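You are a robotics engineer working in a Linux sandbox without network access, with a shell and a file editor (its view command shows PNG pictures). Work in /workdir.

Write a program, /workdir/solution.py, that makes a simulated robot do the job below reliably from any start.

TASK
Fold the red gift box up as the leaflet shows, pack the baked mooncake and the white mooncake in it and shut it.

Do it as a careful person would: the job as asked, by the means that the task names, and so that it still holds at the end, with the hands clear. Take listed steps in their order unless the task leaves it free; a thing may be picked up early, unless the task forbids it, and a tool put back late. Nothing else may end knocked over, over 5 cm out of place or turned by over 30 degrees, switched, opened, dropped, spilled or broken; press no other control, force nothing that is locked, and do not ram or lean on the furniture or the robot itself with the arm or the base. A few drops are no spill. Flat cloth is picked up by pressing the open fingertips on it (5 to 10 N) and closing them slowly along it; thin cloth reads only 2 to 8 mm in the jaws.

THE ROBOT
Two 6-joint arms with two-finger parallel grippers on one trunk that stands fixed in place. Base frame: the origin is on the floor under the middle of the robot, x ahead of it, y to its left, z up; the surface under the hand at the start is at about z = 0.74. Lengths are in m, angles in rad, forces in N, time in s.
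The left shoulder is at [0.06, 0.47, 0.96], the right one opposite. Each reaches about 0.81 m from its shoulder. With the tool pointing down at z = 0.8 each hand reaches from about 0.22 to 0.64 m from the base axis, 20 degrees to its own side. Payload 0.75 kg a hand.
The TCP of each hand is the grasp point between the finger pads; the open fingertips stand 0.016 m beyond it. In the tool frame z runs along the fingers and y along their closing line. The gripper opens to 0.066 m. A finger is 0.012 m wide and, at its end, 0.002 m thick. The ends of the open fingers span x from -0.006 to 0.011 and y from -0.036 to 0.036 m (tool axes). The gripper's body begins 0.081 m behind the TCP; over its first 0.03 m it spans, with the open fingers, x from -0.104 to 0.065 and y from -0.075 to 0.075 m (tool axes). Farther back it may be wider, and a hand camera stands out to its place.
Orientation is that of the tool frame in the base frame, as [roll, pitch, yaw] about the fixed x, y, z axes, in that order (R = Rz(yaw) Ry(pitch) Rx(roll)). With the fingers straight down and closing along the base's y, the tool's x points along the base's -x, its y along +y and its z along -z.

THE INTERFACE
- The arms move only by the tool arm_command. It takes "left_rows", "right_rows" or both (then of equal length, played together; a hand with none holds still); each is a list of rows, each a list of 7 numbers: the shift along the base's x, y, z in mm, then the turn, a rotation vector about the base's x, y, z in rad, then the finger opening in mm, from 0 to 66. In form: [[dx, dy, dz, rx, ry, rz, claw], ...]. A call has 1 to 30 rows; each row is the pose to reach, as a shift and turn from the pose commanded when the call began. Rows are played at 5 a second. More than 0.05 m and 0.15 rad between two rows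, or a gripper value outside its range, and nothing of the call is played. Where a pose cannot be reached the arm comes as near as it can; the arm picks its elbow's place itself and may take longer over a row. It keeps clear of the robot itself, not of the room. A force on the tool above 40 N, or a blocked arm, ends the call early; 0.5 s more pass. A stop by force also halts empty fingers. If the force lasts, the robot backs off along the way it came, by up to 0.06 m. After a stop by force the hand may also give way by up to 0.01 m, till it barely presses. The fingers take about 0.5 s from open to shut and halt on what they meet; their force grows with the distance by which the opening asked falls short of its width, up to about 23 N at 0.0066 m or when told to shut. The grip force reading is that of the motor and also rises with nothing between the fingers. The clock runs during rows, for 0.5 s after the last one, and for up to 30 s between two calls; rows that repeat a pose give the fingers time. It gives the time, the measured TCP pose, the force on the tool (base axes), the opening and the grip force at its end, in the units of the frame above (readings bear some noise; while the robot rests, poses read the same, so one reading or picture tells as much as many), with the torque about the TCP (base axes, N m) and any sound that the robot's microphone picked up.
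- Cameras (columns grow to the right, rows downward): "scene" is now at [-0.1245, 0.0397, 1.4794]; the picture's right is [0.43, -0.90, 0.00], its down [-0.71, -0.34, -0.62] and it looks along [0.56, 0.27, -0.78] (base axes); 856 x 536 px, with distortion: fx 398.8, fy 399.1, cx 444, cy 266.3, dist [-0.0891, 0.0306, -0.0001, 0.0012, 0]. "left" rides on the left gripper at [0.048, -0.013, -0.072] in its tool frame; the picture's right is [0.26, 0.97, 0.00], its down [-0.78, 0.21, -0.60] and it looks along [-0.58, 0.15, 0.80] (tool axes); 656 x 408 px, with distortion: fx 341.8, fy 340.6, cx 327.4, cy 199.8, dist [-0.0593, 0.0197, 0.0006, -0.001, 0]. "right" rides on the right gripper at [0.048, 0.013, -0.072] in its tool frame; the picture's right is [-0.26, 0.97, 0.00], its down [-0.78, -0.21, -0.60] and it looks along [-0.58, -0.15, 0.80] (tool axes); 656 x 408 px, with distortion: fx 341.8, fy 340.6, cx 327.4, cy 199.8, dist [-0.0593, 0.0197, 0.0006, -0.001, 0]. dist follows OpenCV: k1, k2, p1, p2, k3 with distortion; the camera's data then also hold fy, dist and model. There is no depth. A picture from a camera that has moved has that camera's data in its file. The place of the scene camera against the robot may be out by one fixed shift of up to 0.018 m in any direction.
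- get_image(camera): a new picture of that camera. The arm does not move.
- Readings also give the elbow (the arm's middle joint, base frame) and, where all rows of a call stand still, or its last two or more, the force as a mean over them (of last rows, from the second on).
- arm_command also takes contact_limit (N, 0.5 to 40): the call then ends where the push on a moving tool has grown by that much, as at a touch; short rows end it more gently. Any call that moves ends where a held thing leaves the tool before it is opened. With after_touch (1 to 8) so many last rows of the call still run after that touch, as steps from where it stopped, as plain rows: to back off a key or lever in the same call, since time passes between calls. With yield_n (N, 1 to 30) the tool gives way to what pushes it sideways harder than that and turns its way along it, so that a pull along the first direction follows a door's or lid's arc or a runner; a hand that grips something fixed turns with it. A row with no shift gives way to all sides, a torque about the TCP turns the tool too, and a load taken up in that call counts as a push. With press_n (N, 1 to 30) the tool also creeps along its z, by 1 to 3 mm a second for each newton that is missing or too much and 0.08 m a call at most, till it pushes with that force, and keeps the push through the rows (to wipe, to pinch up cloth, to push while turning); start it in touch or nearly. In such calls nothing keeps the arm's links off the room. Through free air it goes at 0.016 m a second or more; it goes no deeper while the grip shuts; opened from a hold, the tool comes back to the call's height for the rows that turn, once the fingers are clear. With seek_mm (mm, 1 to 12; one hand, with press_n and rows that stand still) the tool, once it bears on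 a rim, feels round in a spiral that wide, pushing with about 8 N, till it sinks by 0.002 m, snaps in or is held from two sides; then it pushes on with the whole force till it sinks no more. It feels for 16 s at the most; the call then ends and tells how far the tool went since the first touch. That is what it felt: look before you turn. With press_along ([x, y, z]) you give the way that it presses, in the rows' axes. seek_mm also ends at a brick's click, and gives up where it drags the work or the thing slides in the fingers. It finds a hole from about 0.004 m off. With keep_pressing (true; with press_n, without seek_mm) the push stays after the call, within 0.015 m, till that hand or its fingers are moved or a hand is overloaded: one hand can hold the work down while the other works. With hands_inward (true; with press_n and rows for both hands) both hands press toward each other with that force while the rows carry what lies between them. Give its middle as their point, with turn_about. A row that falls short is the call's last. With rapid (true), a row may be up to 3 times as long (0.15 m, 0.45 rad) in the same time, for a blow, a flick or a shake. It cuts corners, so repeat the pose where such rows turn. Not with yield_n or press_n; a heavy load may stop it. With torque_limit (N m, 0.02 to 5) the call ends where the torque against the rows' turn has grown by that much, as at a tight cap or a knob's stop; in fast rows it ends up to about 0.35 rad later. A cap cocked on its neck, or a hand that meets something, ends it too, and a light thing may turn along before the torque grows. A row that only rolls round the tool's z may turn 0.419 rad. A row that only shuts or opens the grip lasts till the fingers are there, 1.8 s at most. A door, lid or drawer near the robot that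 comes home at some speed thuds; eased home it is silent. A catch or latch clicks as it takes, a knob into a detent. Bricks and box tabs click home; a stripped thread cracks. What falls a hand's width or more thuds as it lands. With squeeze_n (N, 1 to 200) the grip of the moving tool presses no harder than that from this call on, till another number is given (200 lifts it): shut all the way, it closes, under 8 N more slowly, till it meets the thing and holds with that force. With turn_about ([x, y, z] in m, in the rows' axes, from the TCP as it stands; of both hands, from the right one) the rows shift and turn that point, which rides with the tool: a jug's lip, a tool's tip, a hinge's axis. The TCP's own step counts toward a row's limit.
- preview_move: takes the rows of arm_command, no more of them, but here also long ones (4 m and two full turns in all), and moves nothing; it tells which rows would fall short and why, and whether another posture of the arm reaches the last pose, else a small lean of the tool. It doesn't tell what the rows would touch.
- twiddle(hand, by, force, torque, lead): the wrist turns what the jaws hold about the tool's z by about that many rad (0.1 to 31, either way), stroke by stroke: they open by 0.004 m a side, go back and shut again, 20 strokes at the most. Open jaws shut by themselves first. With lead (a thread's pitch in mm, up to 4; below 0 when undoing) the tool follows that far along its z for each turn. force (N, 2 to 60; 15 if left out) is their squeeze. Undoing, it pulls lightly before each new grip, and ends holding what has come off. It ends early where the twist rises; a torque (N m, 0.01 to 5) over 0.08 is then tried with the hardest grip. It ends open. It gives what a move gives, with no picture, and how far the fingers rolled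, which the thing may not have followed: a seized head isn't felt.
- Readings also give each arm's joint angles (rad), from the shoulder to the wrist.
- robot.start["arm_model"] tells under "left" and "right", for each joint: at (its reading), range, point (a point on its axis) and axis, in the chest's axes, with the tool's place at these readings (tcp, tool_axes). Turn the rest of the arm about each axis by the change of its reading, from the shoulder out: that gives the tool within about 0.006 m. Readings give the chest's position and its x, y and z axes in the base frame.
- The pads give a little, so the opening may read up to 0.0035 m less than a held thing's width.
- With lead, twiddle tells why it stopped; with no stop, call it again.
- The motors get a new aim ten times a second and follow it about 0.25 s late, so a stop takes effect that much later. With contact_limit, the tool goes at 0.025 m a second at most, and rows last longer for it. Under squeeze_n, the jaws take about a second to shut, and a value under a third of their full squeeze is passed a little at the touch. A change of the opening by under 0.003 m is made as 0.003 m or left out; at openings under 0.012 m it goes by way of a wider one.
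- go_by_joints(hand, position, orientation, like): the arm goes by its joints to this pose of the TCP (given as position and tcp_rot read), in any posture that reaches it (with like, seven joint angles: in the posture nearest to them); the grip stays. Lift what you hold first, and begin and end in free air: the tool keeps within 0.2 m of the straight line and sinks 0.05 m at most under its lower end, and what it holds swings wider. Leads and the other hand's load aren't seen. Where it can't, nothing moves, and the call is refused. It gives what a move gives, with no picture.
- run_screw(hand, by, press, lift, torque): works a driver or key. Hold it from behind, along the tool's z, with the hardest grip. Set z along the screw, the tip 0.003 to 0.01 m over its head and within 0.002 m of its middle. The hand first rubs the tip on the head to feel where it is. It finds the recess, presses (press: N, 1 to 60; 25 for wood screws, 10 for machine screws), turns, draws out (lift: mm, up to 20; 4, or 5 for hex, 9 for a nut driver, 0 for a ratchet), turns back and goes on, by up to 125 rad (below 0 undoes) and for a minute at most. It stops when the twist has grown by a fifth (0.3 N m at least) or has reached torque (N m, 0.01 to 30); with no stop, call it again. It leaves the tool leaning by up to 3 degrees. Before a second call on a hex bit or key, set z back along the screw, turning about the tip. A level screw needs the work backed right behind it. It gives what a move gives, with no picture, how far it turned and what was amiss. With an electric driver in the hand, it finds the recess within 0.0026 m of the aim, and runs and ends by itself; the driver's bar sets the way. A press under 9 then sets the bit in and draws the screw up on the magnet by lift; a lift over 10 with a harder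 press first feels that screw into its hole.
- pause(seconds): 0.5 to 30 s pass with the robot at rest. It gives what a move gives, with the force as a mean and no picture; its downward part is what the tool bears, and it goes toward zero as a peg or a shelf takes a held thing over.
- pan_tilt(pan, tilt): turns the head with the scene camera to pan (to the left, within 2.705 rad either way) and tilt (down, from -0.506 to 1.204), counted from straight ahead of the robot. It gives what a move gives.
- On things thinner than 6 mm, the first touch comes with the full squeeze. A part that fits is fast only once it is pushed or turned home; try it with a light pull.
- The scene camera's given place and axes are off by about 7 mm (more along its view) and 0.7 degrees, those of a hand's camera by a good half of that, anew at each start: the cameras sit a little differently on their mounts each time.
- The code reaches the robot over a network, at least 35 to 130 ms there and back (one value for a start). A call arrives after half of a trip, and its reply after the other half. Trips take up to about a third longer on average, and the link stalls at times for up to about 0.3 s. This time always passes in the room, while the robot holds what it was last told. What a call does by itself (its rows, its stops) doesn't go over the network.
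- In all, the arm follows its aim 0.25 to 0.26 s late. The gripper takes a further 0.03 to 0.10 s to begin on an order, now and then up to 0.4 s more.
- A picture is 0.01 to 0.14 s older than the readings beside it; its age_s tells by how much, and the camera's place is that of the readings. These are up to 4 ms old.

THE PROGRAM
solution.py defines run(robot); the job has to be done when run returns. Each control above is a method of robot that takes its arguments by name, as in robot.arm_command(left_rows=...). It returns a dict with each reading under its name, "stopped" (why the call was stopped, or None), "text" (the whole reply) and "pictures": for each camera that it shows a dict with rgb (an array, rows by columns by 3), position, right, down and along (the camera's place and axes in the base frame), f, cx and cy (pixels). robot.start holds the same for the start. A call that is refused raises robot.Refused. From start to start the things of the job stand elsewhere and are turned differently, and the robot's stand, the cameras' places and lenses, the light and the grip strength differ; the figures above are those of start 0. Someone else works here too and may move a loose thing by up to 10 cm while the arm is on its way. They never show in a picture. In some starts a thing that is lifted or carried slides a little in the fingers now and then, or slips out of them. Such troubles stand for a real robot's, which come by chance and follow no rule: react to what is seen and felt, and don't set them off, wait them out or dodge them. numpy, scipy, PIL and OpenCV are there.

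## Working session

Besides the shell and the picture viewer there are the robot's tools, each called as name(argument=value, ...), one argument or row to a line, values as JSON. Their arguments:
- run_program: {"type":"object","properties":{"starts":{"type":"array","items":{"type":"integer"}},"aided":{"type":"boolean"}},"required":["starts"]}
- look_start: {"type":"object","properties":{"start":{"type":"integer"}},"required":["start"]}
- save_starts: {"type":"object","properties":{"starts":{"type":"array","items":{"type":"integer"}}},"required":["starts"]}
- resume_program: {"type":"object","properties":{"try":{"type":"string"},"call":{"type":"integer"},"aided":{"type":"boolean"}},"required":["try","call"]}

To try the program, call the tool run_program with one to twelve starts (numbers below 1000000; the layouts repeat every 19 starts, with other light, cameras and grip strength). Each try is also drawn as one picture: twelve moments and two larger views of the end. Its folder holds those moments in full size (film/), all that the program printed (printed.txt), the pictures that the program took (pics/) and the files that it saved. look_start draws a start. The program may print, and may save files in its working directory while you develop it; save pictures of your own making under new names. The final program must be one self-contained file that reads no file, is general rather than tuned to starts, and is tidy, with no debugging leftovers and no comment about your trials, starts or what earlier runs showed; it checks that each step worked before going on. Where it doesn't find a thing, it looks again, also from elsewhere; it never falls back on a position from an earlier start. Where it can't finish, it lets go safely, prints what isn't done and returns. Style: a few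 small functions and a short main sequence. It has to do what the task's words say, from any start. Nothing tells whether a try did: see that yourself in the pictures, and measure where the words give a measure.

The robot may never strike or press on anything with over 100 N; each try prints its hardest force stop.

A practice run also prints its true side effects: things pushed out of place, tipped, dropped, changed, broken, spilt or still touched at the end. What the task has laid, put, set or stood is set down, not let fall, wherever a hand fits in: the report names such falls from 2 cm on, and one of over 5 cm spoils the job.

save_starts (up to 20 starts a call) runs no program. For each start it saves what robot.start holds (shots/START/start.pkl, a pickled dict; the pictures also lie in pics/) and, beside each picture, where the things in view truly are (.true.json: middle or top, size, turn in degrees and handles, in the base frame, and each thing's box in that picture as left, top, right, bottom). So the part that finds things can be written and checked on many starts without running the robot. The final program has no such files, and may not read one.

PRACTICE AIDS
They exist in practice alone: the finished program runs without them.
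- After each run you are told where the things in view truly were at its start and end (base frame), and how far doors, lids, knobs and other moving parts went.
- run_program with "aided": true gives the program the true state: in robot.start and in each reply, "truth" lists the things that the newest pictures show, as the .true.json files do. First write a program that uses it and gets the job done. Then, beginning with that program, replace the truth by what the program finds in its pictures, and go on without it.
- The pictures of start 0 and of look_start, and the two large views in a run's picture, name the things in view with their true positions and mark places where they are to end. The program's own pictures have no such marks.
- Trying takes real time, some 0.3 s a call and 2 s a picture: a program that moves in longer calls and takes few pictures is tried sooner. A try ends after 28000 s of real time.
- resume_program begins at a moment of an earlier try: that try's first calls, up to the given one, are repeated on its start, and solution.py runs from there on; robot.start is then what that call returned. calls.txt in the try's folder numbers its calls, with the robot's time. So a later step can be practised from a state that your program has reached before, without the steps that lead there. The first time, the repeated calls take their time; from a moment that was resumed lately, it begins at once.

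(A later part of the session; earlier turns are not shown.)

```bash
cd /workdir; sed -n 470,960p solution.py
```

```text
    upper, offset, out = np.linalg.norm(UPPER), np.arctan2(UPPER[0], UPPER[2]), np.hypot(x, y)
    bend = np.arccos(np.clip((out ** 2 + z ** 2 - upper ** 2 - FOREARM ** 2) / (2 * upper * FOREARM), -1, 1))
    q = [np.arctan2(y, x), np.arctan2(out, z) - np.arctan2(FOREARM * np.sin(bend), upper + FOREARM * np.cos(bend))
         - offset, bend + offset]
    M = (spin(Z, q[0]) @ spin(Y, q[1] + q[2])).T @ T[:3, :3]
    return np.array(q + [np.arctan2(M[1, 2], M[0, 2]), np.arccos(np.clip(M[2, 2], -1, 1)), np.arctan2(M[2, 1], -M[2, 0])])


def strain(side, T):
    """How near this pose takes the arm to its limits; from 1 on it is out of bounds."""
    _, shoulder, elbow, roll, pitch, turn = np.degrees(joints(side, T))
    return max((95 - elbow) / 55, (elbow - 120) / 40, (shoulder - 30) / 36, (abs(roll) - 70) / 60,
               (45 - pitch) / 30, (pitch - 90) / 30, (abs(turn) - 120) / 45, 0)


def give(side, q, push):
    """How far the joints give under the arm's own weight and while the fingertips push with this force."""
    tool, points, axes = chain(side, q)
    torque = np.zeros(6)
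    for force, place, count in ((-7.8 * Z, points[1:3].mean(0), 2), (-7.8 * Z, points[2:4].mean(0), 3),
                                (-8.8 * Z, apply(tool, (-10, 0, -110)), 6), (-push, apply(tool, TIP), 6)):
        torque[:count] += (axes * np.cross(place - points, force / 1000)).sum(1)[:count]
    return GIVE * torque


def wedging(side, A, B):
    """Fingertips that stick on their way from A to B: how hard the soft joints wedge them down, for each N of drag."""
    tool, points, axes = chain(side, joints(side, A))
    levers = np.cross(axes, apply(tool, TIP) - points)
    force = np.linalg.solve(levers.T * GIVE @ levers, apply(B, TIP) - apply(A, TIP))
    return -force[2] / np.linalg.norm(force[:2])


def between(side, A, B, share):
    """On the straight way from A to B, turned as the joints would turn it."""
    a, b = joints(side, A), joints(side, B)
    turn = rotvec(B[:3, :3] @ A[:3, :3].T)
    direct = np.linalg.norm(turn) < 0.3 and abs(a - b).max() < 1
    R = spin(turn, share) @ A[:3, :3] if direct else chain(side, a + (b - a) * share)[0][:3, :3]
    return frame(R, A[:3, 3] + (B[:3, 3] - A[:3, 3]) * share)


def apart(A, B):
    """Distance and angle (degrees) between two frames."""
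    return np.linalg.norm(A[:3, 3] - B[:3, 3]), np.degrees(np.linalg.norm(rotvec(A[:3, :3] @ B[:3, :3].T)))


def wrapped(angle):
    return (angle + np.pi) % (2 * np.pi) - np.pi


class Arm:
    """One arm, driven in true poses: its errors of reading, its sag and its friction are allowed for."""
    MIDDLE = np.array([400, 150, TABLE])

    def __init__(self, robot, side):
        self.robot, self.side = robot, side
        self.signs = np.array([-1, 1, 1, -1, 1, -1]) if side == 'left' else np.ones(6)
        self.error = np.zeros(12)          # of the six joints; shift and turn of the whole arm
        self.other = None                  # the other arm
        self.laden = False                 # whether it carries a cake
        self.lost = True                   # whether the pose that the robot was last told is in doubt
        self.lens = View(robot.start['pictures'][side])
        self.clicks = 0                    # heard while it moved
        self.take(robot.start)
        self.mount, self.mount_seen = inv(self.lens.pose) @ self.read, False      # the tool in the camera's frame
        self.command, self.aim, self.gap = self.read, self.read, round(self.opening)
        self.lead, self.trim, self.push = np.zeros(6), np.zeros(3), np.zeros(3)

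    def take(self, reply):
        self.read = frame(Rotation.from_euler('xyz', reply[self.side + '_tcp_rot']).as_matrix(),
                          np.array(reply[self.side + '_position']) * 1000)
        self.q = np.delete(reply[self.side + '_joint angles'], 2) * self.signs
        self.q[:3] = joints(self.side, self.read)[:3]
        self.opening = reply[self.side + '_finger_gap'] * 1000
        self.reply = reply

    def pose(self, error=None):
        error = self.error if error is None else error
        return nudge(self.MIDDLE, error[6:]) @ chain(self.side, self.q + error[:6])[0]

    def motors(self, T):
        return joints(self.side, inv(nudge(self.MIDDLE, self.error[6:])) @ T) - self.error[:6]

    def view(self):
        """A new picture of this hand's camera, with the camera where it truly is."""
        view = View(self.robot.get_image(camera=self.side)['pictures'][self.side])
        mount = None if self.mount_seen else fit_fingers(view, self.mount, self.opening)
        if mount is not None:
            self.mount, self.mount_seen = mount, True
        view.pose = self.pose() @ inv(self.mount)
        return view

    def bend_elbow(self):
        """A straight arm may fold the wrong way; swinging the hand in against the wrist's stop bends it the right way."""
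        for _ in range(4):
            if self.reply[self.side + '_joint angles'][3] < 0.3:
                _, points, axes = chain(self.side, self.q)
                rows = {self.side + '_rows': [[0, 0, 0, *map(float, 0.07 * i * axes[1]), 66] for i in range(1, 6)]}
                self.take(self.robot.arm_command(**rows, turn_about=((points[4] - self.read[:3, 3]) / 1000).tolist()))

    def anchor(self, T):
        """Go there by the joints, which also makes the commanded pose known."""
        q = self.motors(T)
        command = chain(self.side, q - give(self.side, q, np.zeros(3)))[0]
        self.take(self.robot.go_by_joints(
            hand=self.side, position=(command[:3, 3] / 1000).tolist(), like=np.insert(q * self.signs, 2, 0).tolist(),
            orientation=Rotation.from_matrix(command[:3, :3]).as_euler('xyz').tolist()))
        self.command, self.aim, self.lead, self.push, self.lost = command, T, np.zeros(6), np.zeros(3), False
        if self.reply['stopped'] or apart(T, self.pose())[0] > 25:
            raise Trouble(f'the {self.side} arm does not get to its aim')

    def rows(self, steps):
        """Rows for these (pose, opening, push) steps, which become the arm's aim."""
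        start, before, rows = self.command, self.motors(self.aim), []
        for self.aim, self.gap, self.push in steps:
            last, q = self.command, self.motors(frame(p=self.trim) @ self.aim)
            self.lead = np.clip(self.lead + 10 * wrapped(self.motors(self.aim) - before), -PLAY, PLAY)
            before = self.motors(self.aim)
            self.command = chain(self.side, q + self.lead - give(self.side, q, self.push))[0]
            count = int(max(np.divide(apart(last, self.command), (48, 8.2)))) + 1
            for T in (between(self.side, last, self.command, (i + 1) / count) for i in range(count)):
                rows.append([*map(float, T[:3, 3] - start[:3, 3]), *map(float, rotvec(T[:3, :3] @ start[:3, :3].T)),
                             float(np.clip(self.gap, 0, 66))])
        return rows

    def steps(self, path, pace):
        """The waypoints (pose[, opening[, push]]) cut into steps of at most pace mm."""
        steps, (A, a, f) = [], (self.aim, self.gap, self.push)
        for B, b, g in ((*point, None, None)[:3] for point in path):
            b, g = a if b is None else b, np.zeros(3) if g is None else g
            turn = sum(apart(between(self.side, A, B, i / 4), between(self.side, A, B, (i + 1) / 4))[1] for i in range(4))
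            count = int(max(apart(A, B)[0] + np.linalg.norm(g - f), turn * max(pace / 6.5, 1.2), abs(b - a) / 2) / pace) + 1
            steps += [(between(self.side, A, B, s), a + (b - a) * s, f + (g - f) * s) for s in np.arange(1, count + 1) / count]
            A, a, f = B, b, g
        return steps

    def halted(self):
        self.command, self.aim, self.lead, self.push, self.lost = self.read, self.pose(), np.zeros(6), np.zeros(3), True

    def play(self, steps, beside=None, **options):
        """One call with these steps, and those beside them for the other arm; gives why it stopped short, if it did."""
        rows = {arm.side + '_rows': arm.rows(own) for arm, own in ((self, steps), (self.other, beside)) if own}
        reply = self.robot.arm_command(**rows, **options)
        why = reply['stopped'] or 'out of reach' * ('out of reach' in reply['text'])
        self.clicks += str(reply.get('heard')).count('click')
        for arm in (self, self.other):
            arm.take(reply)
            if why:
                arm.halted()
        return why

    def follow(self, path, pace=8, **options):
        steps, held = self.steps(path, pace), (self.other.aim, None, self.other.push)
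        while steps:
            why = self.play(steps[:26], **options)
            if why and ('left the tool' not in why or self.laden or self.other.play(self.other.steps([held], 8))):
                raise Trouble(f'the {self.side} arm stopped short: {why}')
            steps = self.steps(steps[int(re.search(r'row (\d+)', why + ' row 26')[1]):], pace * 2) if why else steps[26:]

    def go(self, T=None, gap=None, push=None, pace=30, **options):
        self.follow([(self.aim if T is None else T, gap, push)], pace, **options)

    def rise(self, height, gap=None):
        self.go(frame(p=Z * height) @ self.aim, gap, pace=min(30, height / 2))

    def insist(self, direction, most):
        """Push harder along this direction, with at most so many N, until the hand has got to its aim."""
        for _ in range(5):
            miss = (self.aim[:3, 3] - self.pose()[:3, 3]) @ direction
            more = min(0.9 * miss, most - self.push @ direction)
            if more < 1:
                break
            self.go(push=self.push + more * direction, pace=4)
        return miss

    def arrive(self):
        """In free air: make the commanded pose known again, if a stop has changed it."""
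        if self.lost or apart(self.aim, self.pose())[0] > 12:
            with suppress(self.robot.Refused):
                self.anchor(self.aim)

    def settle(self, within=0.7):
        """In free air: take out what is left between the aim and the pose."""
        for _ in range(4):
            aim, miss = self.aim, self.aim[:3, 3] - self.pose()[:3, 3]
            if not within < np.linalg.norm(miss) < 8:
                break
            self.trim = np.clip(self.trim + 0.4 * miss, -4, 4)
            self.aim = self.pose()
            self.go(aim)


def lean(azimuth, tilt, heading):
    """A hand whose closing line heads that way when upright, leaning back toward the azimuth (all in degrees)."""
    return rot(rot(Z, azimuth) @ Y, tilt) @ rot(Z, heading - 90) @ DOWN


def fingertip(R, point, finger=0, gap=0):
    """The pose with this finger's tip (+1, -1; 0: between both) over the point and its lowest corner at that height."""
    corners = [(x, s * (gap / 2 + y), 0) for x in (-5, 5) for y in (0, 2) for s in ((finger,) if finger else (1, -1))]
    offset = R @ (TIP + Y * finger * gap / 2)
    offset[2] = ((TIP + corners) @ R[2]).min()
    return frame(R, point - offset)


def block(*spans):
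    """Points on a grid that fills these (from, to) spans."""
    axes = [np.linspace(a, b, int(abs(b - a) / 16) + 2) for a, b in spans]
    return np.stack(np.meshgrid(*axes), -1).reshape(-1, 3)


BODY = np.vstack([block((-22, 22), (-75, 75), (-69, -100)), block((45, 65), (-25, 25), (-68, -100)),
                  block((-108, -22), (-22, 22), (-89, -124)), block((-30, 30), (-32, 32), (-115, -215))])
FINGER = np.array([(x, y, TIP[2] - d) for d in np.arange(0, 85, 6) for x in (-1.3 - 0.345 * d, 3.7, 8.75 + 0.2 * d)
                   for y in (0.09 * d, 2 + 0.46 * d)])


def hull(T, gap, pad=0):
    """Points on the hand; its body may be padded."""
    body = BODY + pad * np.sign(BODY - (0, 0, -100))
    return apply(T, np.vstack([body] + [(FINGER + Y * gap / 2) * (1, s, 1) for s in (1, -1)]))

# ---------------------------------------------------------------- what is known
CAKES, CAKE_RADIUS, CAKE_HEIGHT = ('baked', 'white'), 27.5, 31.0
BOARDS, ALLEY = 300, (430, 770)            # two leaflets stand this far back on the table, and leave this span of it free
FAR_LEFT = (480, 440)                      # beyond this corner the left one may stand nearer
PLATFORM = (182, 872)                      # the robot's own platform lies nearer and lower than this


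class World:
    """The arms and the box, with one joint estimate of the arms' errors and the box's place."""
    ARM_SPREAD = np.r_[np.radians([0.8, 0.8, 0.8, 2.5, 3, 4]), 7, 7, 7, np.radians([0.4, 0.4, 0.4])]
    JITTER = np.r_[[0.45] * 3, [0.002] * 3]

    def __init__(self, robot):
        self.robot = robot
        self.arms = self.left, self.right = Arm(robot, 'left'), Arm(robot, 'right')
        self.left.other, self.right.other = self.right, self.left
        self.state = np.zeros(27)
        self.left.error, self.right.error, self.place = self.state[:12], self.state[12:24], self.state[24:]
        self.forget()
        self.angles = {name: 0.0 for name in PANELS}
        self.doubt = {}                    # of the hinges that have been bent, in degrees
        self.locked = False                # whether the front wall is
        self.handled = []                  # the hinges that a hand has been at since they were last measured
        self.cakes, self.packed = {}, {}   # the cakes on the table; those in the box, in its frame
        self.edge = 190.0                  # how far ahead the table begins; till it is measured, little room is assumed
        self.alley = 190, 310              # from where to where the gap between the leaflets reaches
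        self.astray = False                # whether the last picture showed the box out of its place
        self.mishaps = 0                   # in the step at hand; after them, other ways are tried
        self.dice = np.random.default_rng(0)

    def forget(self):
        """Begin the estimate afresh."""
        self.state[:] = 0
        self.spread = np.diag(np.r_[self.ARM_SPREAD, self.ARM_SPREAD, 0, 0, 0] ** 2)
        self.scene_shift = np.zeros(3)     # the error of the scene camera's place

    def clicks(self):
        return self.left.clicks + self.right.clicks

    def box(self, place=None):
        x, y, yaw = self.place if place is None else place
        return frame(spin(Z, yaw), (x, y, TABLE))

    @contextmanager
    def supposing(self, place):
        here, self.place[:] = self.place.copy(), place
        try:
            yield
        finally:
            self.place[:] = here

    def panel(self, name, changed=()):
        return self.box() @ fold({**self.angles, **dict(changed)})[name]

    def hinge(self, name, changed=()):
        """A frame on this hinge: x leads away from it in the parent's plane, z is the parent's inward normal."""
        parent, point, away, _ = PANELS[name]
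        return self.panel(parent, changed) @ frame(np.array([(*away, 0), np.cross(Z, (*away, 0)), Z]).T, (*point, CARD / 2))

    def loosen(self, shift, turn):
        """The box may have moved by about so many mm and degrees."""
        self.spread[24:, 24:] += np.diag([shift, shift, np.radians(turn)]) ** 2

    def expect(self, name, angle, doubt):
        self.angles[name] = angle
        self.doubt = {n: d for n, d in {**self.doubt, name: doubt}.items() if d}

    def contents(self):
        """Where in the box's frame it holds a cake, or may hold a missing one."""
        cakes = [*self.packed.values(), *(apply(inv(self.box()), cake) for cake in self.cakes.values())]
        return [cake for cake in cakes if within_walls(cake)] + [(x, 0, CARD) for x in (-45, 0, 45) if len(cakes) < len(CAKES)]

    def look(self, arm, *unsure):
        """Update the estimate from this hand's picture, seeking the unsure hinges anew; the first one must show."""
        view, part = arm.view(), slice(0, 12) if arm is self.left else slice(12, 24)
        for cake in self.contents() if self.locked and self.angles['lid'] < 70 else ():
            view.mask(apply(self.box(), cake + CAKE * (1.15, 1.15, 1)))

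        def seen(state):
            return arm.mount @ inv(arm.pose(state[part])) @ self.box(state[24:])

        box, G = seen(self.state), np.zeros((6, 27))
        for i in range(27):
            change = seen(self.state + 1e-4 * np.eye(27)[i]) @ inv(box)
            G[:, i] = np.r_[apply(change, PIVOT) - PIVOT, rotvec(change[:3, :3])] / 1e-4
        spread = G @ self.spread @ G.T + np.diag(self.JITTER ** 2)
        fit = find_edges(view, box, spread, self.angles, self.doubt, unsure)
        self.astray = misfit(view, box, self.angles) > 0.04
        if not (fit and fit.count > 40 and fit.share - 4 * misfit(view, fit.box, fit.angles) > 0.5 and arm.mount_seen):
            return False
        vague = [n for n in unsure if sum(fit.support[m] for m in family([n])) < 12 or fit.doubt[n] > 2.5]
        if unsure and unsure[0] in vague:
            return False
        if np.linalg.norm(fit.step[:3]) > 10 and fit.step @ inv(spread) @ fit.step > 40:
            self.loosen(25, 5)
            spread = G @ self.spread @ G.T + np.diag(self.JITTER ** 2)
        gain = self.spread @ G.T @ inv(spread)
        self.state += gain @ fit.step
        self.spread -= gain @ (spread - fit.spread) @ gain.T
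        self.angles.update({name: angle for name, angle in fit.angles.items() if name not in vague})
        self.doubt.update({name: max(doubt, 1.5) for name, doubt in fit.doubt.items() if name not in vague})
        self.handled = self.handled * (not unsure)
        return True

    def check(self, arm):
        """A last look before a hand comes down on the box."""
        if not self.look(arm) and self.astray:
            raise Trouble('the box is not where it was')

    def viewpoints(self, arm, names):
        """Poses of this hand from which these panels show their angles well, the best first."""
        target = np.mean([apply(self.panel(n), (*np.mean(PANELS[n][3], 0), 0)) for n in names], 0)
        other, near = hull(arm.other.aim, arm.other.gap, 10), 160 + min(6 * np.sqrt(self.spread[24, 24]), 130)
        obstacles, views = np.vstack([self.obstacles(), other]), []
        for distance in near + np.array([0, 50, 120, 200, 290]):
            turns = [lean(bearing(SHOULDER[arm.side] - target), tilt, heading) for tilt in (5, 30) for heading in range(0, 360, 30)]
            aside = apply(inv(arm.mount), np.array([0, -0.15, 1]) * distance)
            if len(views) < 14:
                views += self.rank([Move(arm, [(frame(R, target - R @ aside), 66)], distance / 500) for R in turns], obstacles)
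        for view in views:
            T = view.path[0][0]
            box = arm.mount @ inv(T) @ self.box()
            hands = apply(arm.mount @ inv(T), np.vstack([hull(T, 66), other]))
            panels, points, pixels, normals = box_edges(arm.lens, box, self.angles, masked=False)
            clear = cKDTree(arm.lens.pixels(hands[hands[:, 2] > 15])).query(pixels)[0] > 20
            worth = [min(clear[~np.isin(panels, family(set(names) - {'bottom'}))].sum(), 150) / 3]
            for name in set(names) - {'bottom'}:
                turned = apply(box, carry(fold({**self.angles, name: self.angles[name] + 1}), panels, points))
                worth.append(np.minimum(abs(((arm.lens.pixels(turned) - pixels) * normals).sum(1)), 1.5)[clear].sum())
            view.penalty += view.cost / 2 + sum(apart(arm.aim, T)) / 600 + sum(20 / (value + 1) for value in worth)
        return [view.path[0][0] for view in sorted(views, key=lambda view: view.penalty)]

    def tour(self, arm, names, count, step=35):
        """Take the hand to so many viewpoints, one after the other, that differ by this many degrees."""
        visited = []
        for T in self.viewpoints(arm, names or ['bottom']):
            if len(visited) < count and all(apart(T, A)[1] > step for A in visited):
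                visited.append(T)
                self.travel(arm, T, 66)
                yield T

    def inspect(self, arm, *names):
        """Find the box's place and measure these hinges, from several places if need be."""
        if not names and self.look(arm):
            return
        for _ in self.tour(arm, names, 4):
            if self.look(arm, *[name for name in names if name != 'bottom']):
                return
            self.loosen(6, 3)
        raise Trouble(f"cannot make out the box's {' and '.join(names) or 'place'}")

    def calibrate(self, arm):
        """Look at the box from many sides, which shows the errors of this arm."""
        self.park(arm.other)
        self.inspect(arm, 'bottom')
        seen = [self.look(arm) for _ in self.tour(arm, (), 5, 45)]
        if not all(seen[-1:]) or sum(seen) < len(seen) / 2:
            raise Trouble(f'the {arm.side} hand does not see the box')

    def scenes(self):
        """Pictures of the scene camera with both hands out of the way; the head turns for each further one."""
        for arm in self.arms:
            self.park(arm)
        for pan in (None, -0.1, 0.8, 0.4):
            if pan is not None:
                self.robot.pan_tilt(pan=pan, tilt=0.9)
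            view = View(self.robot.get_image(camera='scene')['pictures']['scene'])
            view.pose[:3, 3] += self.scene_shift
            yield view

    def survey(self, measure):
        """Find the box and the loose cakes anew with the scene camera; then measure the box with the nearer hand."""
        found, cakes = (0,), {name: None for name in CAKES if name not in self.packed}
        flat = max(self.angles.values()) < 25
        turns = np.arange(-180, 180, 4) if flat else np.arange(-60, 61, 4)
        for view in self.scenes():
            found = max(found, search_box(view, self.angles, wrapped(self.place[2] + np.radians(turns))))
            cakes = {name: search_cake(view, name == 'baked', Arm.MIDDLE * (1, 0, 1), 450) if cake is None else cake
                     for name, cake in cakes.items()}
            if found[0] > 0.7 and all(cake is not None for cake in cakes.values()):
                break
        self.cakes = {name: cake for name, cake in cakes.items() if cake is not None}
        if found[0] < 0.35:
            raise Trouble('cannot find the box')
        self.place[:] = found[1:]
        self.loosen(18, 4)
        rough = self.box()[:3, 3]
        measure(self.left if self.place[1] > 0 else self.right)
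        shift = self.box()[:3, 3] - rough
        if np.linalg.norm(shift) < 70 and flat:
            self.scene_shift += shift
            self.cakes = {name: cake + shift for name, cake in self.cakes.items()}

    def card(self, changed=()):
        """Points all over the card, in the box's frame, and the panel of each."""
        names = np.array(list(PANELS))[CHART[SURFACE[:, 1] + 250, SURFACE[:, 0] + 250]]
        return names, carry(fold({**self.angles, **dict(changed)}), names, SURFACE + Z * CARD / 2)

    def obstacles(self, spare=(), changed=()):
        """Points on the cakes and on the raised panels, except the spared ones."""
        names, card = self.card(changed)
        return np.vstack([apply(self.box(), card[(card[:, 2] > 8) & ~np.isin(names, spare)]), np.zeros((1, 3))]
                         + [cake + CAKE for cake in self.cakes.values()]
                         + [apply(self.box(), cake + CAKE) for cake in self.packed.values()])

    def cost(self, arm, poses, obstacles):
        """How awkward these (pose, opening) pairs are for the arm; from 1 on they cannot be used."""
        costs = [strain(arm.side, pose[0]) for pose in poses]
        if max(costs) >= 1:
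            return max(costs) + 10
        for T, gap, *_ in poses:
            x, y, z = (points := hull(T, gap)).T
            room = min(obstacles.query(points, distance_upper_bound=20)[0].min(), z[:len(BODY)].min() - TABLE,
                       np.maximum(x - PLATFORM[0], z - PLATFORM[1]).min() + 4, self.beyond(points).min())
            costs.append(max(16 - room, 0) / 12)
        return max(costs) + 0.1 * np.mean(costs) - 0.1

    def beyond(self, points):
        """How far these points keep from what stands around the free part of the table."""
        x, y, z = np.moveaxis(points - (self.edge + BOARDS, 0, TABLE), -1, 0)
        right, left = self.alley
        foot, struts = (-x, y - right, z - 4), (0.34 * z - x, y - right + 75, z - 205)
        board, leaflet = (0.87 * (193 - 0.55 * z - x), y - right, z - 270), (0.87 * (0.55 * z - x), left - y, z - 270)
        corner = (0.87 * (FAR_LEFT[0] + 0.55 * z - points[..., 0]), max(left - 30, FAR_LEFT[1]) - y, z - 270)
        return np.min([np.max(faces, 0) for faces in (foot, struts, board, leaflet, corner, (250 - x, z - 200))], 0)

    def rank(self, options, obstacles):
        """The usable ones of these moves, the least awkward first."""
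        tree = cKDTree(obstacles)
        moves = [SimpleNamespace(**{**vars(move), 'cost': self.cost(move.arm, sample(move.path), tree)}) for move in options]
        for move in moves:
            move.penalty += 0.12 * max(self.mishaps - 1, 0) * self.dice.random()
        return sorted((move for move in moves if move.cost < 1), key=lambda move: move.cost + move.penalty)

    def travel(self, arm, T, gap=None, spare=()):
        """Take the hand there by a way that keeps clear of everything."""
        gap, other = arm.gap if gap is None else gap, arm.other
        obstacles = cKDTree(np.vstack([self.obstacles(spare), hull(other.aim, other.gap, 6)]))

        def lifted(A, height):
            return frame(p=Z * max(TABLE + height - A[2, 3], 0)) @ A

        def awkward(way):
            poses = [(between(arm.side, A, B, share), max(gap, arm.gap)) for A, B in zip([arm.aim] + way, way)
                     for share in np.linspace(0, 1, 3 + int(apart(A, B)[0] / 20 + apart(A, B)[1] / 10))[1:-1]]
            return self.cost(arm, poses, obstacles)

        ways = [[T]] + [[lifted(arm.aim, height), *via, lifted(T, height), T]
                        for via in ([], [REST[arm.side]]) for height in (90, 130, 180, 250)]
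        enough = max(0.6, self.cost(arm, [(arm.aim, arm.gap), (T, gap)], obstacles) + 0.05)
        way = next((way for way in ways if awkward(way) < enough), None) or min(ways, key=awkward)
        arm.follow([(A, gap) for A in way], 40)
        arm.arrive()

    def park(self, arm):
        if apart(arm.aim, REST[arm.side])[0] > 20:
            self.travel(arm, REST[arm.side])


def within_walls(point):
    return abs(point[0]) < 80 and abs(point[1]) < 50


def sample(path):
    return path[::len(path) // 9 + 1] + path[-1:] * (len(path) > 8)


SURFACE = np.array([(x, y, 0) for x in range(-132, 133, 6) for y in range(-160, 240, 6) if CHART[y + 250, x + 250] >= 0])
```

run_program(
  starts=[80,81,82,83,84,85,86,87,88,89],
)

```text
start 80: the program ran to its end; ended at 1364 s after 650 calls; force stops 0; side effects: none; picture: runs/110_start80/film.png
truly, at the start (base frame, m): red gift box middle [0.488, 0.297, 0.741], turned -77.0 degrees; baked mooncake middle [0.398, -0.089, 0.755], turned -83.0 degrees; red gift box inside top [0.489, 0.298, 0.743], turned -77.0 degrees; white mooncake middle [0.396, 0.07, 0.755], turned 85.0 degrees; red gift box left front ear middle [0.388, 0.384, 0.741], turned to -0.0 degrees (shut 90.0, open 0.0); red gift box front wall middle [0.412, 0.28, 0.741], turned to -0.0 degrees (shut 90.0, open 0.0); red gift box left side middle [0.463, 0.402, 0.741], turned to -0.0 degrees (shut 90.0, open 0.0); red gift box wall top middle [0.384, 0.273, 0.741], turned to -0.0 degrees (shut 90.0, open 0.0); red gift box inner wall middle [0.356, 0.267, 0.741], turned to -0.0 degrees (shut 90.0, open 0.0); red gift box left back ear middle [0.538, 0.419, 0.741], turned to 0.0 degrees (shut 90.0, open 0.0); red gift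 box back wall middle [0.563, 0.315, 0.741], turned to -0.0 degrees (shut 90.0, open 0.0); red gift box right front ear middle [0.436, 0.176, 0.741], turned to -0.0 degrees (shut 90.0, open 0.0); red gift box right side middle [0.512, 0.193, 0.741], turned to -0.0 degrees (shut 90.0, open 0.0); red gift box left lid wing middle [0.614, 0.424, 0.741], turned to 0.0 degrees (shut 90.0, open 0.0); red gift box lid middle [0.633, 0.331, 0.741], turned to -0.0 degrees (shut 90.0, open 0.0); red gift box right back ear middle [0.587, 0.211, 0.741], turned to 0.0 degrees (shut 90.0, open 0.0)
truly, at the end (base frame, m): red gift box middle [0.406, -0.07, 0.741], turned 0.0 degrees; red gift box wall top middle [0.406, -0.119, 0.793], turned to 80.9 degrees (shut 90.0, open 0.0); red gift box front wall middle [0.405, -0.122, 0.767], turned to 89.5 degrees (shut 90.0, open 0.0); red gift box inner wall middle [0.406, -0.115, 0.768], turned to 98.2 degrees (shut 90.0, open 0.0); red gift box lid flap middle [0.406, -0.111, 0.766], turned to 84.1 degrees (shut 90.0, open 0.0); red gift box left side middle [0.324, -0.07, 0.767], turned to 90.4 degrees (shut 90.0, open 0.0); red gift box left lid wing middle [0.33, -0.064, 0.772], turned to 94.1 degrees (shut 90.0, open 0.0); red gift box lid middle [0.406, -0.063, 0.79], turned to 95.6 degrees (shut 90.0, open 0.0); red gift box right front ear middle [0.457, -0.119, 0.767], turned to 89.6 degrees (shut 90.0, open 0.0); red gift box right lid wing middle [0.481, -0.065, 0.772], turned to 97.6 degrees (shut 90.0, open 0.0); red gift box back wall middle [0.406, -0.018, 0.767], turned to 87.8 degrees (shut 90.0, open 0.0); red gift box right side middle [0.487, -0.071, 0.767], turned to 90.5 degrees (shut 90.0, open 0.0); red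 gift box right back ear middle [0.459, -0.022, 0.767], turned to 89.5 degrees (shut 90.0, open 0.0)
truly, parts that move: red gift box left front ear turns from 90 (shut) to 0 (open) degrees: -0 at the start, -72.8 to 166.5 on the way, 89.6 at the end; red gift box front wall turns from 90 (shut) to 0 (open) degrees: -0 at the start, -0.1 to 90.6 on the way, 89.5 at the end; red gift box left side turns from 90 (shut) to 0 (open) degrees: -0 at the start, -0 to 159.2 on the way, 90.4 at the end; red gift box wall top turns from 90 (shut) to 0 (open) degrees: -0 at the start, -0.1 to 98.4 on the way, 80.9 at the end; red gift box inner wall turns from 90 (shut) to 0 (open) degrees: -0 at the start, -1.5 to 109.6 on the way, 98.2 at the end; red gift box left back ear turns from 90 (shut) to 0 (open) degrees: 0 at the start, -72.7 to 165.9 on the way, 89.5 at the end; red gift box back wall turns from 90 (shut) to 0 (open) degrees: -0 at the start, -0.1 to 90.5 on the way, 87.8 at the end; red gift box right front ear turns from 90 (shut) to 0 (open) degrees: -0 at the start, -77.4 to 168.2 on the way, 89.6 at the end

start 81: the program crashed; ended at 1055 s after 499 calls; force stops 0; side effects: none; picture: runs/110_start81/film.png
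truly, at the start (base frame, m): red gift box middle [0.353, 0.338, 0.741], turned -92.0 degrees; baked mooncake middle [0.35, 0.093, 0.755], turned -165.0 degrees; red gift box inside top [0.354, 0.338, 0.743], turned -92.0 degrees; white mooncake middle [0.372, -0.035, 0.755], turned -83.0 degrees; red gift box right front ear middle [0.272, 0.234, 0.741], turned to -0.0 degrees (shut 90.0, open 0.0); red gift box right side middle [0.349, 0.231, 0.741], turned to -0.0 degrees (shut 90.0, open 0.0); red gift box left side middle [0.356, 0.446, 0.741], turned to -0.0 degrees (shut 90.0, open 0.0); red gift box front wall middle [0.275, 0.341, 0.741], turned to -0.0 degrees (shut 90.0, open 0.0); red gift box back wall middle [0.43, 0.336, 0.741], turned to -0.0 degrees (shut 90.0, open 0.0); red gift box right back ear middle [0.426, 0.229, 0.741], turned to 0.0 degrees (shut 90.0, open 0.0); red gift box left front ear middle [0.279, 0.448, 0.741], turned to -0.0 degrees (shut 90.0, open 0.0); red gift box left back ear middle [0.433, 0.443, 0.741], turned to 0.0 degrees (shut 90.0, open 0.0); red gift box wall top middle [0.247, 0.342, 0.741], turned to -0.0 degrees (shut 90.0, open 0.0); red gift box inner wall middle [0.218, 0.343, 0.741], turned to -0.0 degrees (shut 90.0, open 0.0); red gift box lid middle [0.502, 0.334, 0.741], turned to -0.0 degrees (shut 90.0, open 0.0); red gift box left lid wing middle [0.507, 0.428, 0.741], turned to 0.0 degrees (shut 90.0, open 0.0)
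truly, at the end (base frame, m): red gift box middle [0.395, 0.063, 0.742], turned 1.0 degrees; baked mooncake middle [0.339, -0.187, 0.755], turned -165.0 degrees; red gift box inside top [0.395, 0.065, 0.743], turned 1.0 degrees; white mooncake middle [0.435, -0.189, 0.755], turned -84.0 degrees; red gift box inner wall middle [0.395, -0.001, 0.806], turned to 25.1 degrees (shut 90.0, open 0.0); red gift box left front ear middle [0.343, 0.014, 0.767], turned to 89.2 degrees (shut 90.0, open 0.0); red gift box wall top middle [0.396, -0.019, 0.785], turned to 56.3 degrees (shut 90.0, open 0.0); red gift box left side middle [0.313, 0.062, 0.767], turned to 90.2 degrees (shut 90.0, open 0.0); red gift box front wall middle [0.395, -0.004, 0.762], turned to 51.4 degrees (shut 90.0, open 0.0); red gift box left back ear middle [0.341, 0.11, 0.767], turned to 91.2 degrees (shut 90.0, open 0.0); red gift box right front ear middle [0.447, 0.016, 0.767], turned to 89.3 degrees (shut 90.0, open 0.0); red gift box right back ear middle [0.447, 0.112, 0.767], turned to 91.5 degrees (shut 90.0, open 0.0); red gift box right side middle [0.476, 0.064, 0.767], turned to 90.2 degrees (shut 90.0, open 0.0); red gift box back wall middle [0.394, 0.141, 0.742], turned to -0.0 degrees (shut 90.0, open 0.0); red gift box left lid wing middle [0.298, 0.214, 0.742], turned to 0.2 degrees (shut 90.0, open 0.0); red gift box lid middle [0.393, 0.213, 0.742], turned to 0.1 degrees (shut 90.0, open 0.0)
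truly, parts that move: red gift box right front ear turns from 90 (shut) to 0 (open) degrees: -0 at the start, -77.5 to 164.9 on the way, 89.3 at the end; red gift box right side turns from 90 (shut) to 0 (open) degrees: -0 at the start, -0 to 160.7 on the way, 90.2 at the end; red gift box left side turns from 90 (shut) to 0 (open) degrees: -0 at the start, -0 to 159.3 on the way, 90.2 at the end; red gift box front wall turns from 90 (shut) to 0 (open) degrees: -0 at the start, -0.2 to 90.5 on the way, 51.4 at the end; red gift box back wall turns from 90 (shut) to 0 (open) degrees: -0 at the start, -0 to 1.1 on the way, -0 at the end; red gift box right back ear turns from 90 (shut) to 0 (open) degrees: 0 at the start, -77.4 to 164.4 on the way, 91.5 at the end; red gift box left front ear turns from 90 (shut) to 0 (open) degrees: -0 at the start, -73.2 to 165.1 on the way, 89.2 at the end; red gift box left back ear turns from 90 (shut) to 0 (open) degrees: 0 at the start, -73.1 to 163.4 on the way, 91.2 at the end
Traceback (most recent call last):
  File "solution.py", line 1910, in run
    attempt(world, step, *names)
    ~~~~~~~^^^^^^^^^^^^^^^^^^^^^
  File "solution.py", line 1892, in attempt
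    recover(world)
    ~~~~~~~^^^^^^^
  File "solution.py", line 1883, in recover
    world.survey(lambda arm: world.inspect(arm, *world.handled or ['bottom']))
    ~~~~~~~~~~~~^^^^^^^^^^^^^^^^^^^^^^^^^^^^^^^^^^^^^^^^^^^^^^^^^^^^^^^^^^^^^^
  File "solution.py", line 880, in survey
    measure(self.left if self.place[1] > 0 else self.right)
    ~~~~~~~^^^^^^^^^^^^^^^^^^^^^^^^^^^^^^^^^^^^^^^^^^^^^^^^
  File "solution.py", line 1883, in <lambda>
    world.survey(lambda arm: world.inspect(arm, *world.handled or ['bottom']))
                             ~~~~~~~~~~~~~^^^^^^^^^^^^^^^^^^^^^^^^^^^^^^^^^^^
  File "solution.py", line 839, in inspect
    if self.look(arm, *[name for name in names if name != 'bottom']):
       ~~~~~~~~~^^^^^^^^^^^^^^^^^^^^^^^^^^^^^^^^^^^^^^^^^^^^^^^^^^^^
  File "solution.py", line 779, in look
    fit = find_edges(view, box, spread, self.angles, self.doubt, unsure)
  File "solution.py", line 319, in find_edges
    fit = fit_box(view, box, spread, angles, {**doubt, **{n: 1 if n == 'inner' else 6 for n in unsure}}, (8, 5, 3, 3), start)
  File "solution.py", line 288, in fit_box
    names, points, pixels, normals = box_edges(view, *state(x), skip)
                                                      ~~~~~^^^
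  File "solution.py", line 280, in state
    x = scale @ x
        ~~~~~~^~~
ValueError: matmul: Input operand 1 has a mismatch in its core dimension 0, with gufunc signature (n?,k),(k,m?)->(n?,m?) (size 14 is different from 15)

start 82: the program ran to its end; ended at 1463 s after 729 calls; force stops 0; side effects: none; picture: runs/110_start82/film.png
truly, at the start (base frame, m): red gift box middle [0.396, 0.261, 0.741], turned 78.0 degrees; baked mooncake middle [0.351, 0.107, 0.755], turned -108.0 degrees; red gift box inside top [0.394, 0.261, 0.743], turned 78.0 degrees; white mooncake middle [0.43, -0.065, 0.755], turned 90.0 degrees; red gift box right back ear middle [0.342, 0.381, 0.741], turned to 0.0 degrees (shut 90.0, open 0.0); red gift box right lid wing middle [0.266, 0.384, 0.741], turned to 0.0 degrees (shut 90.0, open 0.0); red gift box right side middle [0.417, 0.366, 0.741], turned to -0.0 degrees (shut 90.0, open 0.0); red gift box back wall middle [0.32, 0.276, 0.741], turned to -0.0 degrees (shut 90.0, open 0.0); red gift box lid middle [0.25, 0.291, 0.741], turned to -0.0 degrees (shut 90.0, open 0.0); red gift box right front ear middle [0.493, 0.35, 0.741], turned to -0.0 degrees (shut 90.0, open 0.0); red gift box front wall middle [0.471, 0.245, 0.741], turned to -0.0 degrees (shut 90.0, open 0.0); red gift box left back ear middle [0.299, 0.172, 0.741], turned to 0.0 degrees (shut 90.0, open 0.0); red gift box left lid wing middle [0.228, 0.199, 0.741], turned to 0.0 degrees (shut 90.0, open 0.0); red gift box wall top middle [0.5, 0.239, 0.741], turned to -0.0 degrees (shut 90.0, open 0.0); red gift box left side middle [0.374, 0.156, 0.741], turned to -0.0 degrees (shut 90.0, open 0.0); red gift box inner wall middle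 [0.528, 0.234, 0.741], turned to 0.0 degrees (shut 90.0, open 0.0)
truly, at the end (base frame, m): red gift box middle [0.415, -0.073, 0.741], turned 0.0 degrees; baked mooncake middle [0.387, -0.07, 0.758], turned -107.0 degrees; red gift box left front ear middle [0.363, -0.122, 0.767], turned to 89.6 degrees (shut 90.0, open 0.0); red gift box wall top middle [0.415, -0.122, 0.793], turned to 88.8 degrees (shut 90.0, open 0.0); red gift box front wall middle [0.415, -0.125, 0.767], turned to 89.4 degrees (shut 90.0, open 0.0); red gift box inner wall middle [0.415, -0.118, 0.767], turned to 90.4 degrees (shut 90.0, open 0.0); red gift box left side middle [0.334, -0.074, 0.767], turned to 90.4 degrees (shut 90.0, open 0.0); red gift box lid flap middle [0.415, -0.114, 0.766], turned to 84.2 degrees (shut 90.0, open 0.0); red gift box left lid wing middle [0.338, -0.068, 0.772], turned to 90.6 degrees (shut 90.0, open 0.0); red gift box lid middle [0.415, -0.066, 0.79], turned to 95.5 degrees (shut 90.0, open 0.0); red gift box right front ear middle [0.467, -0.122, 0.767], turned to 89.6 degrees (shut 90.0, open 0.0); red gift box left back ear middle [0.362, -0.025, 0.767], turned to 89.5 degrees (shut 90.0, open 0.0); red gift box back wall middle [0.415, -0.021, 0.767], turned to 87.7 degrees (shut 90.0, open 0.0); red gift box right lid wing middle [0.49, -0.067, 0.772], turned to 96.1 degrees (shut 90.0, open 0.0); red gift box right side middle [0.496, -0.073, 0.767], turned to 90.4 degrees (shut 90.0, open 0.0); red gift box right back ear middle [0.468, -0.025, 0.767], turned to 89.5 degrees (shut 90.0, open 0.0)
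truly, parts that move: red gift box right back ear turns from 90 (shut) to 0 (open) degrees: 0 at the start, -64 to 167 on the way, 89.5 at the end; red gift box right lid wing turns from 90 (shut) to 0 (open) degrees: 0 at the start, 0 to 171.2 on the way, 96.1 at the end; red gift box right side turns from 90 (shut) to 0 (open) degrees: -0 at the start, -0 to 158.4 on the way, 90.4 at the end; red gift box back wall turns from 90 (shut) to 0 (open) degrees: -0 at the start, -0.5 to 90.5 on the way, 87.7 at the end; red gift box lid turns from 90 (shut) to 0 (open) degrees: -0 at the start, -1.8 to 95.5 on the way, 95.5 at the end; red gift box right front ear turns from 90 (shut) to 0 (open) degrees: -0 at the start, -70.1 to 167.6 on the way, 89.6 at the end; red gift box front wall turns from 90 (shut) to 0 (open) degrees: -0 at the start, -0.2 to 90.6 on the way, 89.4 at the end; red gift box left back ear turns from 90 (shut) to 0 (open) degrees: 0 at the start, -73 to 163.1 on the way, 89.5 at the end

start 83: the program ran to its end; ended at 1362 s after 670 calls; force stops 0; side effects: none; picture: runs/110_start83/film.png
truly, at the start (base frame, m): red gift box middle [0.469, 0.355, 0.741], turned -105.0 degrees; baked mooncake middle [0.485, 0.03, 0.755], turned -172.0 degrees; red gift box inside top [0.47, 0.354, 0.743], turned -105.0 degrees; white mooncake middle [0.378, -0.022, 0.755], turned 160.0 degrees; red gift box front wall middle [0.394, 0.376, 0.741], turned to -0.0 degrees (shut 90.0, open 0.0); red gift box wall top middle [0.366, 0.383, 0.741], turned to -0.0 degrees (shut 90.0, open 0.0); red gift box left front ear middle [0.422, 0.479, 0.741], turned to -0.0 degrees (shut 90.0, open 0.0); red gift box inner wall middle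 [0.339, 0.391, 0.741], turned to -0.0 degrees (shut 90.0, open 0.0); red gift box left side middle [0.497, 0.458, 0.741], turned to -0.0 degrees (shut 90.0, open 0.0); red gift box right front ear middle [0.365, 0.272, 0.741], turned to -0.0 degrees (shut 90.0, open 0.0); red gift box back wall middle [0.543, 0.334, 0.741], turned to -0.0 degrees (shut 90.0, open 0.0); red gift box right side middle [0.44, 0.252, 0.741], turned to -0.0 degrees (shut 90.0, open 0.0); red gift box left back ear middle [0.571, 0.438, 0.741], turned to 0.0 degrees (shut 90.0, open 0.0); red gift box right back ear middle [0.514, 0.231, 0.741], turned to 0.0 degrees (shut 90.0, open 0.0); red gift box lid middle [0.612, 0.315, 0.741], turned to -0.0 degrees (shut 90.0, open 0.0); red gift box left lid wing middle [0.64, 0.405, 0.741], turned to 0.0 degrees (shut 90.0, open 0.0)
truly, at the end (base frame, m): red gift box middle [0.41, -0.07, 0.741], turned 1.0 degrees; red gift box wall top middle [0.411, -0.118, 0.793], turned to 85.8 degrees (shut 90.0, open 0.0); red gift box front wall middle [0.411, -0.122, 0.767], turned to 89.4 degrees (shut 90.0, open 0.0); red gift box inner wall middle [0.41, -0.114, 0.768], turned to 93.4 degrees (shut 90.0, open 0.0); red gift box lid flap middle [0.41, -0.11, 0.77], turned to 86.3 degrees (shut 90.0, open 0.0); red gift box left side middle [0.328, -0.071, 0.767], turned to 90.3 degrees (shut 90.0, open 0.0); red gift box left lid wing middle [0.332, -0.066, 0.774], turned to 89.5 degrees (shut 90.0, open 0.0); red gift box lid middle [0.41, -0.063, 0.792], turned to 93.4 degrees (shut 90.0, open 0.0); red gift box right front ear middle [0.463, -0.117, 0.767], turned to 89.6 degrees (shut 90.0, open 0.0); red gift box left back ear middle [0.356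, -0.022, 0.767], turned to 89.5 degrees (shut 90.0, open 0.0); red gift box right lid wing middle [0.485, -0.063, 0.774], turned to 96.3 degrees (shut 90.0, open 0.0); red gift box back wall middle [0.409, -0.017, 0.767], turned to 87.6 degrees (shut 90.0, open 0.0); red gift box right side middle [0.491, -0.068, 0.767], turned to 90.5 degrees (shut 90.0, open 0.0); red gift box right back ear middle [0.462, -0.02, 0.767], turned to 89.5 degrees (shut 90.0, open 0.0)
truly, parts that move: red gift box front wall turns from 90 (shut) to 0 (open) degrees: -0 at the start, -0.2 to 90.6 on the way, 89.4 at the end; red gift box wall top turns from 90 (shut) to 0 (open) degrees: -0 at the start, -0.1 to 98.3 on the way, 85.8 at the end; red gift box left front ear turns from 90 (shut) to 0 (open) degrees: -0 at the start, -72.5 to 161.7 on the way, 89.6 at the end; red gift box inner wall turns from 90 (shut) to 0 (open) degrees: -0 at the start, -1.4 to 110.4 on the way, 93.4 at the end; red gift box left side turns from 90 (shut) to 0 (open) degrees: -0 at the start, -0 to 159.1 on the way, 90.3 at the end; red gift box right front ear turns from 90 (shut) to 0 (open) degrees: -0 at the start, -77.4 to 167.1 on the way, 89.6 at the end; red gift box back wall turns from 90 (shut) to 0 (open) degrees: -0 at the start, -0.1 to 90.5 on the way, 87.6 at the end; red gift box right side turns from 90 (shut) to 0 (open) degrees: -0 at the start, -0.1 to 160.7 on the way, 90.5 at the end

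start 84: the program ran to its end; ended at 1395 s after 659 calls; force stops 0; side effects: none; picture: runs/110_start84/film.png
truly, at the start (base frame, m): red gift box middle [0.427, 0.29, 0.741], turned -62.0 degrees; baked mooncake middle [0.453, 0.065, 0.755], turned -141.0 degrees; red gift box inside top [0.429, 0.291, 0.743], turned -62.0 degrees; white mooncake middle [0.368, -0.044, 0.755], turned -163.0 degrees; red gift box left front ear middle [0.308, 0.348, 0.741], turned to -0.0 degrees (shut 90.0, open 0.0); red gift box wall top middle [0.334, 0.24, 0.741], turned to -0.0 degrees (shut 90.0, open 0.0); red gift box front wall middle [0.359, 0.253, 0.741], turned to -0.0 degrees (shut 90.0, open 0.0); red gift box inner wall middle [0.308, 0.226, 0.741], turned to -0.0 degrees (shut 90.0, open 0.0); red gift box left side middle [0.377, 0.384, 0.741], turned to -0.0 degrees (shut 90.0, open 0.0); red gift box left back ear middle [0.445, 0.42, 0.741], turned to 0.0 degrees (shut 90.0, open 0.0); red gift box right front ear middle [0.409, 0.159, 0.741], turned to -0.0 degrees (shut 90.0, open 0.0); red gift box back wall middle [0.495, 0.326, 0.741], turned to -0.0 degrees (shut 90.0, open 0.0); red gift box right side middle [0.478, 0.195, 0.741], turned to -0.0 degrees (shut 90.0, open 0.0); red gift box right back ear middle [0.545, 0.231, 0.741], turned to 0.0 degrees (shut 90.0, open 0.0); red gift box left lid wing middle [0.517, 0.444, 0.741], turned to 0.0 degrees (shut 90.0, open 0.0); red gift box lid middle [0.559, 0.36, 0.741], turned to -0.0 degrees (shut 90.0, open 0.0)
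truly, at the end (base frame, m): red gift box middle [0.406, -0.068, 0.741], turned 1.0 degrees; red gift box wall top middle [0.407, -0.117, 0.793], turned to 80.7 degrees (shut 90.0, open 0.0); red gift box front wall middle [0.407, -0.12, 0.767], turned to 89.5 degrees (shut 90.0, open 0.0); red gift box inner wall middle [0.407, -0.113, 0.768], turned to 98.4 degrees (shut 90.0, open 0.0); red gift box lid flap middle [0.407, -0.109, 0.77], turned to 86.5 degrees (shut 90.0, open 0.0); red gift box left side middle [0.325, -0.07, 0.767], turned to 90.3 degrees (shut 90.0, open 0.0); red gift box left lid wing middle [0.329, -0.065, 0.774], turned to 91.7 degrees (shut 90.0, open 0.0); red gift box lid middle [0.406, -0.061, 0.792], turned to 93.2 degrees (shut 90.0, open 0.0); red gift box right front ear middle [0.459, -0.116, 0.767], turned to 89.6 degrees (shut 90.0, open 0.0); red gift box right lid wing middle [0.481, -0.062, 0.774], turned to 97.4 degrees (shut 90.0, open 0.0); red gift box back wall middle [0.405, -0.016, 0.767], turned to 87.6 degrees (shut 90.0, open 0.0); red gift box right side middle [0.487, -0.067, 0.767], turned to 90.4 degrees (shut 90.0, open 0.0); red gift box right back ear middle [0.458, -0.019, 0.767], turned to 89.5 degrees (shut 90.0, open 0.0)
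truly, parts that move: red gift box left front ear turns from 90 (shut) to 0 (open) degrees: -0 at the start, -71.9 to 168 on the way, 89.6 at the end; red gift box wall top turns from 90 (shut) to 0 (open) degrees: -0 at the start, -0 to 97.9 on the way, 80.7 at the end; red gift box front wall turns from 90 (shut) to 0 (open) degrees: -0 at the start, -0.2 to 90.5 on the way, 89.5 at the end; red gift box inner wall turns from 90 (shut) to 0 (open) degrees: -0 at the start, -1.1 to 108.9 on the way, 98.4 at the end; red gift box left side turns from 90 (shut) to 0 (open) degrees: -0 at the start, -0 to 158.9 on the way, 90.3 at the end; red gift box left back ear turns from 90 (shut) to 0 (open) degrees: 0 at the start, -71.9 to 162 on the way, 89.6 at the end; red gift box right front ear turns from 90 (shut) to 0 (open) degrees: -0 at the start, -76.8 to 167.8 on the way, 89.6 at the end; red gift box back wall turns from 90 (shut) to 0 (open) degrees: -0 at the start, -0.2 to 90.5 on the way, 87.6 at the end

start 85: the program ran to its end; ended at 1466 s after 696 calls; force stops 0; side effects: none; picture: runs/110_start85/film.png
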